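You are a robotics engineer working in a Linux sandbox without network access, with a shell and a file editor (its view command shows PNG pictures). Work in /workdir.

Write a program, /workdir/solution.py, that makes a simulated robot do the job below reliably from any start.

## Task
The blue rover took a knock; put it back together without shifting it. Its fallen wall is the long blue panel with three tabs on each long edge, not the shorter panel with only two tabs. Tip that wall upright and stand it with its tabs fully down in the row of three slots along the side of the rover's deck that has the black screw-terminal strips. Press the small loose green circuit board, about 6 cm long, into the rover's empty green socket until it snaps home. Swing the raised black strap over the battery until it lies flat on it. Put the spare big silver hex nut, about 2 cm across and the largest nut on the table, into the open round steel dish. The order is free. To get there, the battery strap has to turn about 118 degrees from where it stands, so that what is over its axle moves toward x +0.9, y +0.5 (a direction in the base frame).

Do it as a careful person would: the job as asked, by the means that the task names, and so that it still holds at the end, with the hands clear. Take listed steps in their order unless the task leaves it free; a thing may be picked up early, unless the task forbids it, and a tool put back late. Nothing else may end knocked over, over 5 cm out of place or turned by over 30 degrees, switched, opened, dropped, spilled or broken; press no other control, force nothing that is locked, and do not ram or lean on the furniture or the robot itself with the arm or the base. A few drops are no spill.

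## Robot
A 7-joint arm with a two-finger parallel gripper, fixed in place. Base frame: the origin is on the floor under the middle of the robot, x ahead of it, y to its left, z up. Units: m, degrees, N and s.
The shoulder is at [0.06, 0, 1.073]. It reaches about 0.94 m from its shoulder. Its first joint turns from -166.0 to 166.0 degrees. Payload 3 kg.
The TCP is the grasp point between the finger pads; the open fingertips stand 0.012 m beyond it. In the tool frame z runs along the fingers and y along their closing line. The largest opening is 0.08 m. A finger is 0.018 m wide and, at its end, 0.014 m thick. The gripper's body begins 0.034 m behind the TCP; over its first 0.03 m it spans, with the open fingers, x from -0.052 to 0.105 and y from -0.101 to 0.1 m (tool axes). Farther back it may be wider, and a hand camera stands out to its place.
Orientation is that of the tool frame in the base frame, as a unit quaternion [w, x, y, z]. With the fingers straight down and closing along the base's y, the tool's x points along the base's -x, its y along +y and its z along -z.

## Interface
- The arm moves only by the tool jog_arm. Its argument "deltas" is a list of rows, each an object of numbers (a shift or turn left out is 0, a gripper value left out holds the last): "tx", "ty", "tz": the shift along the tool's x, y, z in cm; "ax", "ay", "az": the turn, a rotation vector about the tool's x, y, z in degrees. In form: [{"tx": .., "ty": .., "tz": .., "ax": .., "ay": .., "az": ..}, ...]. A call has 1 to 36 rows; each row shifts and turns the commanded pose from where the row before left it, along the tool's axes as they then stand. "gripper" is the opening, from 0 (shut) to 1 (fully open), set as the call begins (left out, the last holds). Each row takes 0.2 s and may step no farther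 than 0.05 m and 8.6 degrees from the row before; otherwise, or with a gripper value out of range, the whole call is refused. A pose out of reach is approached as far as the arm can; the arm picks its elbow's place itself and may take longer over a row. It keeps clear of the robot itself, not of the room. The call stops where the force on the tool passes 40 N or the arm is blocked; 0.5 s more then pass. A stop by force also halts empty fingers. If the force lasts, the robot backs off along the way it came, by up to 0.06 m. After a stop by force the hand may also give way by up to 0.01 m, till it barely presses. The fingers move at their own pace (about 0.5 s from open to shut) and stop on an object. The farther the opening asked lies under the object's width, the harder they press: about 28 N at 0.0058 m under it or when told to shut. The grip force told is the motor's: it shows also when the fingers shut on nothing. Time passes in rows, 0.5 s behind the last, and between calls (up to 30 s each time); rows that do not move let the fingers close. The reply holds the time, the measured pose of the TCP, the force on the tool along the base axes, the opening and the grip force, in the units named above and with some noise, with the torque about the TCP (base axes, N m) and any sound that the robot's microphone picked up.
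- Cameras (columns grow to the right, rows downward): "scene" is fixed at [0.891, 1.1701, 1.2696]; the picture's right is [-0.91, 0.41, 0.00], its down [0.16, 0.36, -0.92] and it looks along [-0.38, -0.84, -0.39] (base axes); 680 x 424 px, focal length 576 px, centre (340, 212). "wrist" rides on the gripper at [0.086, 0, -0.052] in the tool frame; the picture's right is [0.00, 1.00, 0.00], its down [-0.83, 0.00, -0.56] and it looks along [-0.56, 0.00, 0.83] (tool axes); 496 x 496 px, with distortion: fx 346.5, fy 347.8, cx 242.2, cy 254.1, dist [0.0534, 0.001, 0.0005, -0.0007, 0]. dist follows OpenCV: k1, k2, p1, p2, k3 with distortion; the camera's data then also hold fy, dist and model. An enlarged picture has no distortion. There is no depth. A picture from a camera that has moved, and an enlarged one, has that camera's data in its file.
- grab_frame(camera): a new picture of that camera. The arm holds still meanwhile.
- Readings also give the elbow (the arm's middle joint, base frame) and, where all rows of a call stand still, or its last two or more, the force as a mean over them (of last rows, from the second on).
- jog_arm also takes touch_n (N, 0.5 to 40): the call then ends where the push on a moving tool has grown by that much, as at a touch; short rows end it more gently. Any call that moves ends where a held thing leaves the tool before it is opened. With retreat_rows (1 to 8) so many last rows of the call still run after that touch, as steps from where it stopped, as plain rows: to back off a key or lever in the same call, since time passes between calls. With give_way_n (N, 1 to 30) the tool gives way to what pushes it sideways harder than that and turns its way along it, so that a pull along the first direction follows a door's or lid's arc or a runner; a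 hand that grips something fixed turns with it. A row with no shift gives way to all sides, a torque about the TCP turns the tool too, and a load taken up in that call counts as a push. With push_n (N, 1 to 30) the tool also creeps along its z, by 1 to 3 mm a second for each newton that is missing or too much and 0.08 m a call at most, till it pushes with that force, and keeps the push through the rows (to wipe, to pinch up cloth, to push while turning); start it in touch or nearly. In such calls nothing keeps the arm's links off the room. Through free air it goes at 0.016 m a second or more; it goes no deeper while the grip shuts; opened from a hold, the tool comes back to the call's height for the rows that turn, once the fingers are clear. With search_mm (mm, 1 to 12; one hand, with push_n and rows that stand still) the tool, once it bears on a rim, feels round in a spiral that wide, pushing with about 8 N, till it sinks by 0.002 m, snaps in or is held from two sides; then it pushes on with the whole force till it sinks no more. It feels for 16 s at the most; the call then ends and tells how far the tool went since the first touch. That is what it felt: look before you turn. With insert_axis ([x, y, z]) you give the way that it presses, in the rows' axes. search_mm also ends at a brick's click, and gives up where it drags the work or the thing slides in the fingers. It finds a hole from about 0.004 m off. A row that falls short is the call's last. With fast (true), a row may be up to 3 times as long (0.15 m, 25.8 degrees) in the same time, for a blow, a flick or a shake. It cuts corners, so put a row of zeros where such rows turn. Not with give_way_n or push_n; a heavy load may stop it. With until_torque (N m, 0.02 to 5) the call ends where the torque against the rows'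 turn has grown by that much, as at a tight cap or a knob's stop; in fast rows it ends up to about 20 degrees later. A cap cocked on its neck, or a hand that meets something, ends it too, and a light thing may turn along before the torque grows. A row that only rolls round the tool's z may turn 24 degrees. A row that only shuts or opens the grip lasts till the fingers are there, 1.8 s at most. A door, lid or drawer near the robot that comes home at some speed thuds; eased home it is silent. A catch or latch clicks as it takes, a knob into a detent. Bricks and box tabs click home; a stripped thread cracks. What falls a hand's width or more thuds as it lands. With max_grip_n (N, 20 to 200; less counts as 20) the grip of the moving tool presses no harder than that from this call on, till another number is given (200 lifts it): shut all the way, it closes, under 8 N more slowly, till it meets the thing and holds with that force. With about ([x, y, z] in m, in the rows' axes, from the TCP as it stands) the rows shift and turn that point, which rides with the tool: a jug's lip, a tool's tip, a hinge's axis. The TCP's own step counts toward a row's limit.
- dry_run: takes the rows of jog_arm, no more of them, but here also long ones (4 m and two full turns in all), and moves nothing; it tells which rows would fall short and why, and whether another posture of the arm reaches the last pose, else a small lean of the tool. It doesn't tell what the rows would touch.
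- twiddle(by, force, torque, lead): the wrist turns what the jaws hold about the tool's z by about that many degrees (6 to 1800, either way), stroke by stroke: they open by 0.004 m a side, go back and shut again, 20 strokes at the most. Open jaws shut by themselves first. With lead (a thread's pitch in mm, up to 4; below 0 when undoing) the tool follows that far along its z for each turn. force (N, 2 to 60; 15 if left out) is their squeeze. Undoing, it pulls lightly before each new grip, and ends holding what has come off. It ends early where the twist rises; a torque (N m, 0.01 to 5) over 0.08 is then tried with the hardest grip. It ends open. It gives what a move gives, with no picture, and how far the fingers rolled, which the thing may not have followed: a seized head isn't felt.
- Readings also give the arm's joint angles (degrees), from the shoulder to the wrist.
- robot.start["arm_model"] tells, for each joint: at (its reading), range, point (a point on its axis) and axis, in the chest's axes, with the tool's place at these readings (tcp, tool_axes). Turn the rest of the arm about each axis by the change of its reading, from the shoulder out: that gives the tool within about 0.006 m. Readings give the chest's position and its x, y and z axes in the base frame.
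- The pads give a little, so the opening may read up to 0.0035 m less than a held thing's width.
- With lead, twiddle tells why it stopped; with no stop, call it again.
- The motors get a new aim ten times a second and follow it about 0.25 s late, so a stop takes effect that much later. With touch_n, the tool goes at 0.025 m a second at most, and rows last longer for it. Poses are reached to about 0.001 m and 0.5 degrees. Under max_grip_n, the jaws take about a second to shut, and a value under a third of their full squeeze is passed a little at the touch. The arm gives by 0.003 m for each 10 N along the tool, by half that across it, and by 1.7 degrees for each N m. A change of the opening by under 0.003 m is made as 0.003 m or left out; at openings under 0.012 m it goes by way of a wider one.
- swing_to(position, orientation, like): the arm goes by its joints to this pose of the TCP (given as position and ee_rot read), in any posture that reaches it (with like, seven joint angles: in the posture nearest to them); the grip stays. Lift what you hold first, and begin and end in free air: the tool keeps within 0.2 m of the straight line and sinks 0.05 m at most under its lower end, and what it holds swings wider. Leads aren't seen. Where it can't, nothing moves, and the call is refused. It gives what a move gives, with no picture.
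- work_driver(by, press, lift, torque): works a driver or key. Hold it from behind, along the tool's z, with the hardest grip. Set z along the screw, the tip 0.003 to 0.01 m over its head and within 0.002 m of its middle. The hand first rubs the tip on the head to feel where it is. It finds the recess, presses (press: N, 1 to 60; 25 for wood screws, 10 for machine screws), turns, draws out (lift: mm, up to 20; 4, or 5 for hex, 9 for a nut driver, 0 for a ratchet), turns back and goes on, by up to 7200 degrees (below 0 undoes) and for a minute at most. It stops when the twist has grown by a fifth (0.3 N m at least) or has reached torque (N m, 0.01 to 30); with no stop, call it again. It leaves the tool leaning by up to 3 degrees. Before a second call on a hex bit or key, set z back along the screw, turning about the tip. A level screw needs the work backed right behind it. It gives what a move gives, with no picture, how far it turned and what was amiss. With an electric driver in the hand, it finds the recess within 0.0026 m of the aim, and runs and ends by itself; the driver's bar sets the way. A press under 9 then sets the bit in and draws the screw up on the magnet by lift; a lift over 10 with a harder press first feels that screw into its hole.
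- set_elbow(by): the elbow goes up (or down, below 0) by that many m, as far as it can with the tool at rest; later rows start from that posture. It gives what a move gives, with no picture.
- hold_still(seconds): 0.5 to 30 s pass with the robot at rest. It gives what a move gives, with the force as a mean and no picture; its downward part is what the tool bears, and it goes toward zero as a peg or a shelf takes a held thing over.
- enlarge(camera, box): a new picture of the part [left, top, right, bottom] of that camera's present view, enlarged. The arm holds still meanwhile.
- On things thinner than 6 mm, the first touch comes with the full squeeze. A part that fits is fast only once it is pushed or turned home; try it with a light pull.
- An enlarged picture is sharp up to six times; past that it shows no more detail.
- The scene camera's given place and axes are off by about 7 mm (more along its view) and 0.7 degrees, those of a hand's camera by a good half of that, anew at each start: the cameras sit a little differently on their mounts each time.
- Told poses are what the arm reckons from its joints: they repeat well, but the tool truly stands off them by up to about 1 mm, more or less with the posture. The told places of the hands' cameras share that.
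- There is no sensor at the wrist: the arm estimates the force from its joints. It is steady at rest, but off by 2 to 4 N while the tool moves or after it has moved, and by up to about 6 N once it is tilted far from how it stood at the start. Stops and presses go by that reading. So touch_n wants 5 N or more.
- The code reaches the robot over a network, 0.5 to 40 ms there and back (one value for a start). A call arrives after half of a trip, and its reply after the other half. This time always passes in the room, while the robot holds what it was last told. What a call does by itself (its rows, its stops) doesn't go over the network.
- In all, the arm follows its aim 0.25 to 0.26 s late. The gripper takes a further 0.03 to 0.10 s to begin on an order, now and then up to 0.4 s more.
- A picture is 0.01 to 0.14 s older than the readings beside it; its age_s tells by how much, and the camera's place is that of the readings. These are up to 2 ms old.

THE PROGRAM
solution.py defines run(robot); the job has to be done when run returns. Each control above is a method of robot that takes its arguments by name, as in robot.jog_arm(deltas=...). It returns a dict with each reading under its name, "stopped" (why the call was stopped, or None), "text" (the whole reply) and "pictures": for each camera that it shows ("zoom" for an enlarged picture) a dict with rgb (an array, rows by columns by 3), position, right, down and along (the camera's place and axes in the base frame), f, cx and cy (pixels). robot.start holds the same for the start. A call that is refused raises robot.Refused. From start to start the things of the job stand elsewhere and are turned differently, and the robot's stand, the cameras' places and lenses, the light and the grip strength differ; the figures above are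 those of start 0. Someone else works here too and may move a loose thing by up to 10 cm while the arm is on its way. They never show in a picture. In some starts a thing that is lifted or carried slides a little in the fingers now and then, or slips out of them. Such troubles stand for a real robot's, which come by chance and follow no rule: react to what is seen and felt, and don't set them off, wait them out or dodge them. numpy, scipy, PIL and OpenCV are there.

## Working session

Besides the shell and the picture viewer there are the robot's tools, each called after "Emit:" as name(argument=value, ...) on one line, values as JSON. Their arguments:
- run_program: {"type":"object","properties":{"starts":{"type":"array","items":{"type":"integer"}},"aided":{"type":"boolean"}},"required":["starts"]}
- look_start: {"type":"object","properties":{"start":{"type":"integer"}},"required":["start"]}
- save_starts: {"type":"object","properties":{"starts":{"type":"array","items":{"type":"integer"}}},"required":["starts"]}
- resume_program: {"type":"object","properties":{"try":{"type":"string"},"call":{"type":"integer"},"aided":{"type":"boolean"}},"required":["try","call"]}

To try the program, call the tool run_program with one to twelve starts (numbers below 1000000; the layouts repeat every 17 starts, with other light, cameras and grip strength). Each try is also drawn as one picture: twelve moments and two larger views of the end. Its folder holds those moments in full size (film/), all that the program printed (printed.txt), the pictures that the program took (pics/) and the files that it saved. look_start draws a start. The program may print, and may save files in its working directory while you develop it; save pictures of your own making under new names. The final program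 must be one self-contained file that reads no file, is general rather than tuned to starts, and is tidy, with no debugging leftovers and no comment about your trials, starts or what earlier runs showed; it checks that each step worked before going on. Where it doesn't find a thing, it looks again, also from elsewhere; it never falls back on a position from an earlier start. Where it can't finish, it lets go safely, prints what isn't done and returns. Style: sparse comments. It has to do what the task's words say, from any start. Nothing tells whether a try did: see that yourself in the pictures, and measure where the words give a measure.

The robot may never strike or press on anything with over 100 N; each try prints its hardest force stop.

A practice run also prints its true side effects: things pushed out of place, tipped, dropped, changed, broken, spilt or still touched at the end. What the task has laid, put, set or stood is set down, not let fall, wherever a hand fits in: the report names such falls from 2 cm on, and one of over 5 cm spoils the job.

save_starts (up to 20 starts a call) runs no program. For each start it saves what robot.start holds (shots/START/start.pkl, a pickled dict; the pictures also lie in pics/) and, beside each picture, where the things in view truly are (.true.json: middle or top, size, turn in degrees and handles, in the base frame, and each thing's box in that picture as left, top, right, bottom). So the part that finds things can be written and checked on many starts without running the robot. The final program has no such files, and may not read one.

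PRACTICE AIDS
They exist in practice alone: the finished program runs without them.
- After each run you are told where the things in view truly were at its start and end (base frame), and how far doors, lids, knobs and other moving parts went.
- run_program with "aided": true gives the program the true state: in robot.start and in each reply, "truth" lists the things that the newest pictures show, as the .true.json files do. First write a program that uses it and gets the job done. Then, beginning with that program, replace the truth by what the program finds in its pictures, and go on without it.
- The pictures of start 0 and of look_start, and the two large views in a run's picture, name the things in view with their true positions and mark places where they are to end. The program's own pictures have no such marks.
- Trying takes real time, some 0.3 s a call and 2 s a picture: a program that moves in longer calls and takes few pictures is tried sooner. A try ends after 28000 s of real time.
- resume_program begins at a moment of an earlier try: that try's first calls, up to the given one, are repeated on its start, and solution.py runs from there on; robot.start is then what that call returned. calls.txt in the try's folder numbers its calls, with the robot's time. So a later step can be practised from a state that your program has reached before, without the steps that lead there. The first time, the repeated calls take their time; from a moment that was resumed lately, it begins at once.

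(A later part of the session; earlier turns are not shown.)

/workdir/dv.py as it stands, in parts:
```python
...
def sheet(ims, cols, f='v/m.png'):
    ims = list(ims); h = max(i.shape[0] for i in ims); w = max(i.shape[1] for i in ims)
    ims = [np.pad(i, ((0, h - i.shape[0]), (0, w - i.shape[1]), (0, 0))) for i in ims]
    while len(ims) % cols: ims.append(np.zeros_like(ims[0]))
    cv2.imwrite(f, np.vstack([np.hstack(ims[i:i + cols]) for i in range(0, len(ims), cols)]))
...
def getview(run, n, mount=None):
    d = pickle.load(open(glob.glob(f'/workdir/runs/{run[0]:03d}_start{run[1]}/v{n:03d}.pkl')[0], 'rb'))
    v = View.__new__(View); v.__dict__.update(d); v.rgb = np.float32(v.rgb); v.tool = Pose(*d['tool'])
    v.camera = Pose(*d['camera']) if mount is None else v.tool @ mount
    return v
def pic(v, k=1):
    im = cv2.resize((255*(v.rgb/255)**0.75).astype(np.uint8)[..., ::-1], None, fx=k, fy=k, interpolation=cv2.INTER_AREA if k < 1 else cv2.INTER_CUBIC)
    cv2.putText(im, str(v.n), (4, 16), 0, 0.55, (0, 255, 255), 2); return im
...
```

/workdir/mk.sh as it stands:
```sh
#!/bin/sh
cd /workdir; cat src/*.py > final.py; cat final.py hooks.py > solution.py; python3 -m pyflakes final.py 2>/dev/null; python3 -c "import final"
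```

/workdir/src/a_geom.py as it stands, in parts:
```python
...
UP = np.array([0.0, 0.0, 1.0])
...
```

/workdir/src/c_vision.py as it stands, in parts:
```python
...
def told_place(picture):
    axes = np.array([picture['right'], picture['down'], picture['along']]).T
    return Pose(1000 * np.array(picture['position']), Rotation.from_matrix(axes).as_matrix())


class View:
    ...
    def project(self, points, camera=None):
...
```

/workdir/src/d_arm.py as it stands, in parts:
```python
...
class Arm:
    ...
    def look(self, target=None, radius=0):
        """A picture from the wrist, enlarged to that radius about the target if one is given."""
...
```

View /workdir/v/m.png

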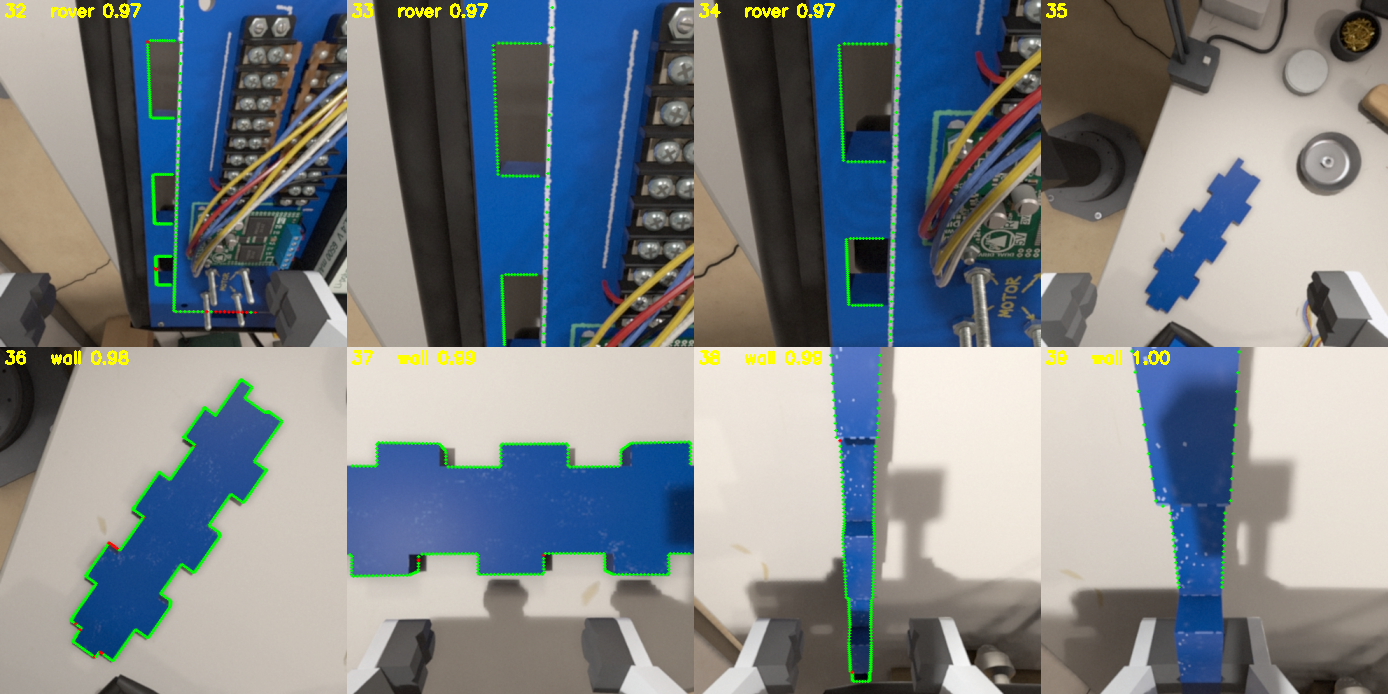

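```bash
cd /workdir && ls runs/022_start4/film; sed -n 1,400p runs/022_start4/calls.txt | grep -n "" | sed -n 135,175p | cut -c1-150; python3 -c "
import cv2,glob
f=sorted(glob.glob('runs/022_start4/film/*'))
print(f)
"
```

```text
00_0s.png
01_19s.png
02_55s.png
03_90s.png
04_118s.png
05_150s.png
06_203s.png
07_254s.png
08_316s.png
09_385s.png
10_501s.png
11_607s.png
135:135 176.7 s hold_still
136:136 176.7 s grab_frame
137:137 177.8 s jog_arm
138:138 179.1 s jog_arm
139:139 179.2 s dry_run
140:140 186.9 s jog_arm
141:141 189.8 s jog_arm
142:142 190.8 s hold_still
143:143 190.8 s grab_frame
144:144 190.8 s enlarge
145:145 190.8 s enlarge
146:146 190.9 s dry_run
147:147 193.6 s jog_arm
148:148 194.6 s hold_still
149:149 194.6 s grab_frame
150:150 194.8 s enlarge
151:151 194.9 s dry_run
152:152 202.8 s jog_arm
153:153 204.3 s jog_arm
154:154 205.3 s hold_still
155:155 205.3 s grab_frame
156:156 207.3 s jog_arm
157:157 211.4 s jog_arm
158:158 212.8 s jog_arm
159:159 216.5 s jog_arm
160:160 217.8 s jog_arm
161:161 218.8 s jog_arm
162:162 220.7 s jog_arm
163:163 220.7 s dry_run
164:164 228.5 s jog_arm
165:165 231.0 s jog_arm
166:166 232.0 s hold_still
167:167 232.0 s grab_frame
168:168 238.4 s jog_arm
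169:169 239.3 s jog_arm
170:170 240.2 s jog_arm
171:171 241.2 s hold_still
172:172 241.2 s grab_frame
173:173 249.0 s jog_arm
174:174 253.3 s jog_arm
175:175 254.2 s jog_arm
['runs/022_start4/film/00_0s.png', 'runs/022_start4/film/01_19s.png', 'runs/022_start4/film/02_55s.png', 'runs/022_start4/film/03_90s.png', 'runs/022_start4/film/04_118s.png', 'runs/022_start4/film/05_150s.png', 'runs/022_start4/film/06_203s.png', 'runs/022_start4/film/07_254s.png', 'runs/022_start4/film/08_316s.png', 'runs/022_start4/film/09_385s.png', 'runs/022_start4/film/10_501s.png', 'runs/022_start4/film/11_607s.png']
```

```bash
cd /workdir && cat ex.py; sed -n 172,182p runs/022_start4/calls.txt; cat > x2.py <<'EOF'
def resume(robot):
    j = JOB(robot); arm = j.arm
    arm.look()
    import cv2
    p = robot.grab_frame(camera='scene')['pictures']['scene']
    v = View(p, told_place(p)); c = v.project([arm.pose.p - 40*UP])[0]
    z = robot.enlarge(camera='scene', box=[int(c[0]-90), int(c[1]-56), int(c[0]+90), int(c[1]+56)])['pictures']['zoom']
    cv2.imwrite('z.png', z['rgb'][..., ::-1])
EOF
```

```text
"""usage: python3 ex.py RUN START body.py  -> solution.py that resumes with the calibration of that run"""
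import sys, re
from dv import *
run = (int(sys.argv[1]), int(sys.argv[2]))
v = getview(run, 7); m = v.tool.inverse() @ v.camera
t = re.search(r'calibrate <\[(.*?)\].*?yaw([-\d.]+)', open(f'runs/{run[0]:03d}_start{run[1]}/trace.txt').read())
head = f'''
def resume(robot):
    robot.start = dict(robot.start, pictures=robot.grab_frame(camera='wrist')['pictures'])
    robot.start.update({{k: v for k, v in robot.hold_still(seconds=0.5).items() if k != 'pictures'}})
    job = Job(robot)
    job.arm.mount = Pose({m.p.tolist()}, {m.R.tolist()})
    job.rover = level({[float(x) for x in t[1].split()]}, {t[2]})
    job.bench = job.rover.p[2] - DECK_HEIGHT
    return job
'''
open('solution.py', 'w').write(open('final.py').read() + open('hooks.py').read() + head + open(sys.argv[3]).read())
172 241.2 s grab_frame
173 249.0 s jog_arm
174 253.3 s jog_arm
175 254.2 s jog_arm
176 255.2 s hold_still
177 256.2 s jog_arm
178 257.2 s hold_still
179 258.1 s jog_arm
180 259.1 s hold_still
181 260.0 s jog_arm
182 261.0 s hold_still
```

```bash
cd /workdir && sed -n 183,192p runs/022_start4/calls.txt; cat > x2.py <<'EOF'
def run(robot):
    j = resume(robot); arm = j.arm
    print(arm.pose.p, arm.gap)
    arm.look()
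    p = robot.grab_frame(camera='scene')['pictures']['scene']
    v = View(p, told_place(p)); c = v.project([arm.pose.p - 40*UP])[0]
    z = robot.enlarge(camera='scene', box=[int(c[0]-90), int(c[1]-56), int(c[0]+90), int(c[1]+56)])['pictures']['zoom']
    cv2.imwrite('z.png', z['rgb'][..., ::-1])
EOF
python3 ex.py 22 4 x2.py
```

```text
183 261.9 s jog_arm
184 262.9 s hold_still
185 263.8 s jog_arm
186 264.9 s hold_still
187 265.8 s jog_arm
188 266.9 s jog_arm
189 268.0 s jog_arm
190 269.5 s jog_arm
191 270.4 s jog_arm
192 271.3 s jog_arm
```

Emit:
resume_program(try="022_start4", call=190)

```text
start 4: the program ran to its end; ended at 272 s after 6 calls; force stops 0; side effects: wall panel is still touched; picture: runs/023_start4/film.png
truly, at the start (base frame, m): slotted wall panel middle [0.269, 0.447, 0.746], turned -60.0 degrees; rover chassis middle [0.574, 0.358, 0.805], turned 120.0 degrees; battery strap middle [0.61, 0.198, 0.88], turned to 120.0 degrees (shut -3.0, open 170.0); nut middle [0.403, 0.544, 0.744], turned 135.0 degrees; steel parts dish middle [0.324, 0.622, 0.752], turned 137.0 degrees; motor nut middle [0.587, 0.143, 0.827], turned 120.0 degrees; motor nut middle [0.611, 0.155, 0.827], turned 120.0 degrees; motor nut middle [0.573, 0.17, 0.827], turned 120.0 degrees; motor nut middle [0.595, 0.183, 0.827], turned 120.0 degrees; drive wheel middle [0.555, 0.142, 0.778], turned to 0.0 degrees (shut 0.0, open 360.0); balance wire middle [0.693, 0.085, 0.798]; balance wire middle [0.696, 0.086, 0.799]; balance wire middle [0.698, 0.088, 0.798]; balance wire middle [0.701, 0.089, 0.798]; rover battery middle [0.636, 0.236, 0.839], turned 120.0 degrees; balance board middle [0.661, -0.039, 0.744], turned 135.0 degrees
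truly, at the end (base frame, m): slotted wall panel middle [0.51, 0.205, 0.862], turned 120.0 degrees; rover chassis middle [0.571, 0.351, 0.805], turned 124.0 degrees; battery strap middle [0.657, 0.22, 0.852], turned to -0.4 degrees (shut -3.0, open 170.0); nut middle [0.323, 0.622, 0.751], turned 135.0 degrees; steel parts dish middle [0.324, 0.622, 0.752], turned 137.0 degrees; motor nut middle [0.583, 0.163, 0.827], turned 124.0 degrees; motor nut middle [0.603, 0.178, 0.827], turned 124.0 degrees; motor nut middle [0.598, 0.137, 0.827], turned 124.0 degrees; caster nut middle [0.552, 0.317, 0.827], turned 124.0 degrees; motor nut middle [0.621, 0.15, 0.827], turned 124.0 degrees; rover battery middle [0.641, 0.233, 0.839], turned 124.0 degrees; test button middle [0.575, 0.326, 0.835], slid to -0.0 (shut 0.0, open 0.001); timber stand middle [0.633, 0.248, 0.776], turned 123.0 degrees; controller module middle [0.638, 0.338, 0.849], turned 124.0 degrees; balance wire middle [0.696, 0.082, 0.799]; balance wire middle [0.699, 0.083, 0.799]
truly, parts that move: battery strap turns from -3 (shut) to 170 (open) degrees: 120 at the start, -0.4 to 120 on the way, -0.4 at the end; drive wheel turns from 0 (shut) to 360 (open) degrees: 0 at the start, 0 to 0 on the way, 0 at the end; brass wool slides from 0 (shut) to 11 (open) mm: -0 at the start, -0 to -0 on the way, -0 at the end; temperature dial turns from 0 (shut) to 180 (open) degrees: 0 at the start, 0 to 0 on the way, 0 at the end; glue gun trigger slides from 0 (shut) to 8 (open) mm: -0 at the start, -0 to -0 on the way, -0 at the end; glue gun switch slides from 0 (shut) to 8 (open) mm: 0 at the start, 0 to 0 on the way, 0 at the end; test button slides from 0 (shut) to 1 (open) mm: -0 at the start, -0 to -0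 on the way, -0 at the end
[510.3 204.  897.1] 12.6
```

```bash
cd /workdir && python3 -c "
from dv import *
v=getview((23,4),0); a=pic(v,1.3); b=cv2.imread('runs/023_start4/z.png'); sheet([a,b],2)"
```

```text
(no output)
```

View /workdir/v/m.png

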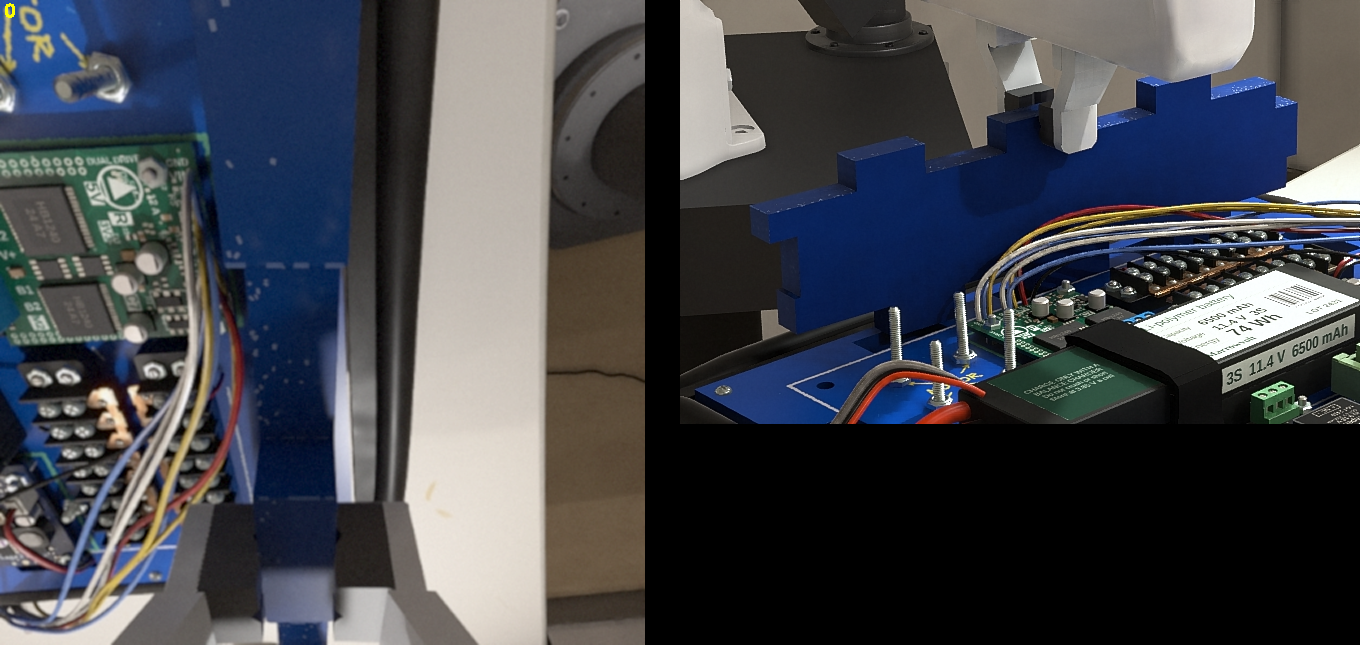

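```bash
cd /workdir && ./mk.sh; grep -B6 -A3 "no way" runs/022_start2/trace.txt | cut -c1-170 | head -30
```

```text
   fit rover v27 0.91 <[437.11 281.05 824.35] z[0. 0. 1.] yaw30.57>
v29 measure_rover <[-0.38  0.33 -0.06] z[0. 0. 1.] yaw-0.04>
   fit wall v31 0.34 <[192.4  529.26 745.76] z[ 0.  0. -1.] yaw120.96>
   fit wall v32 0.11 <[198.81 548.99 775.71] z[-0.75 -0.66  0.  ] yaw-48.42>
   fit wall v34 0.99 <[199.5  517.92 745.76] z[0. 0. 1.] yaw120.39>
v34 locate wall <[199.5  517.92 745.76] z[0. 0. 1.] yaw120.39> rel [-84.28 325.17 -78.65]
tip_wall() RAISED Trouble('there is no way to the wall')
stand_wall() RAISED Trouble('there is no way to the wall')
v34 grip (80.00) at [ 326.5  708.3 1042.2] F[ 1.5 -0.2 -0.5] gap 80.0 
v34 wall_is_home () -> False
   fit rover v35 0.92 <[437.11 281.2  824.19] z[0. 0. 1.] yaw30.59>
```

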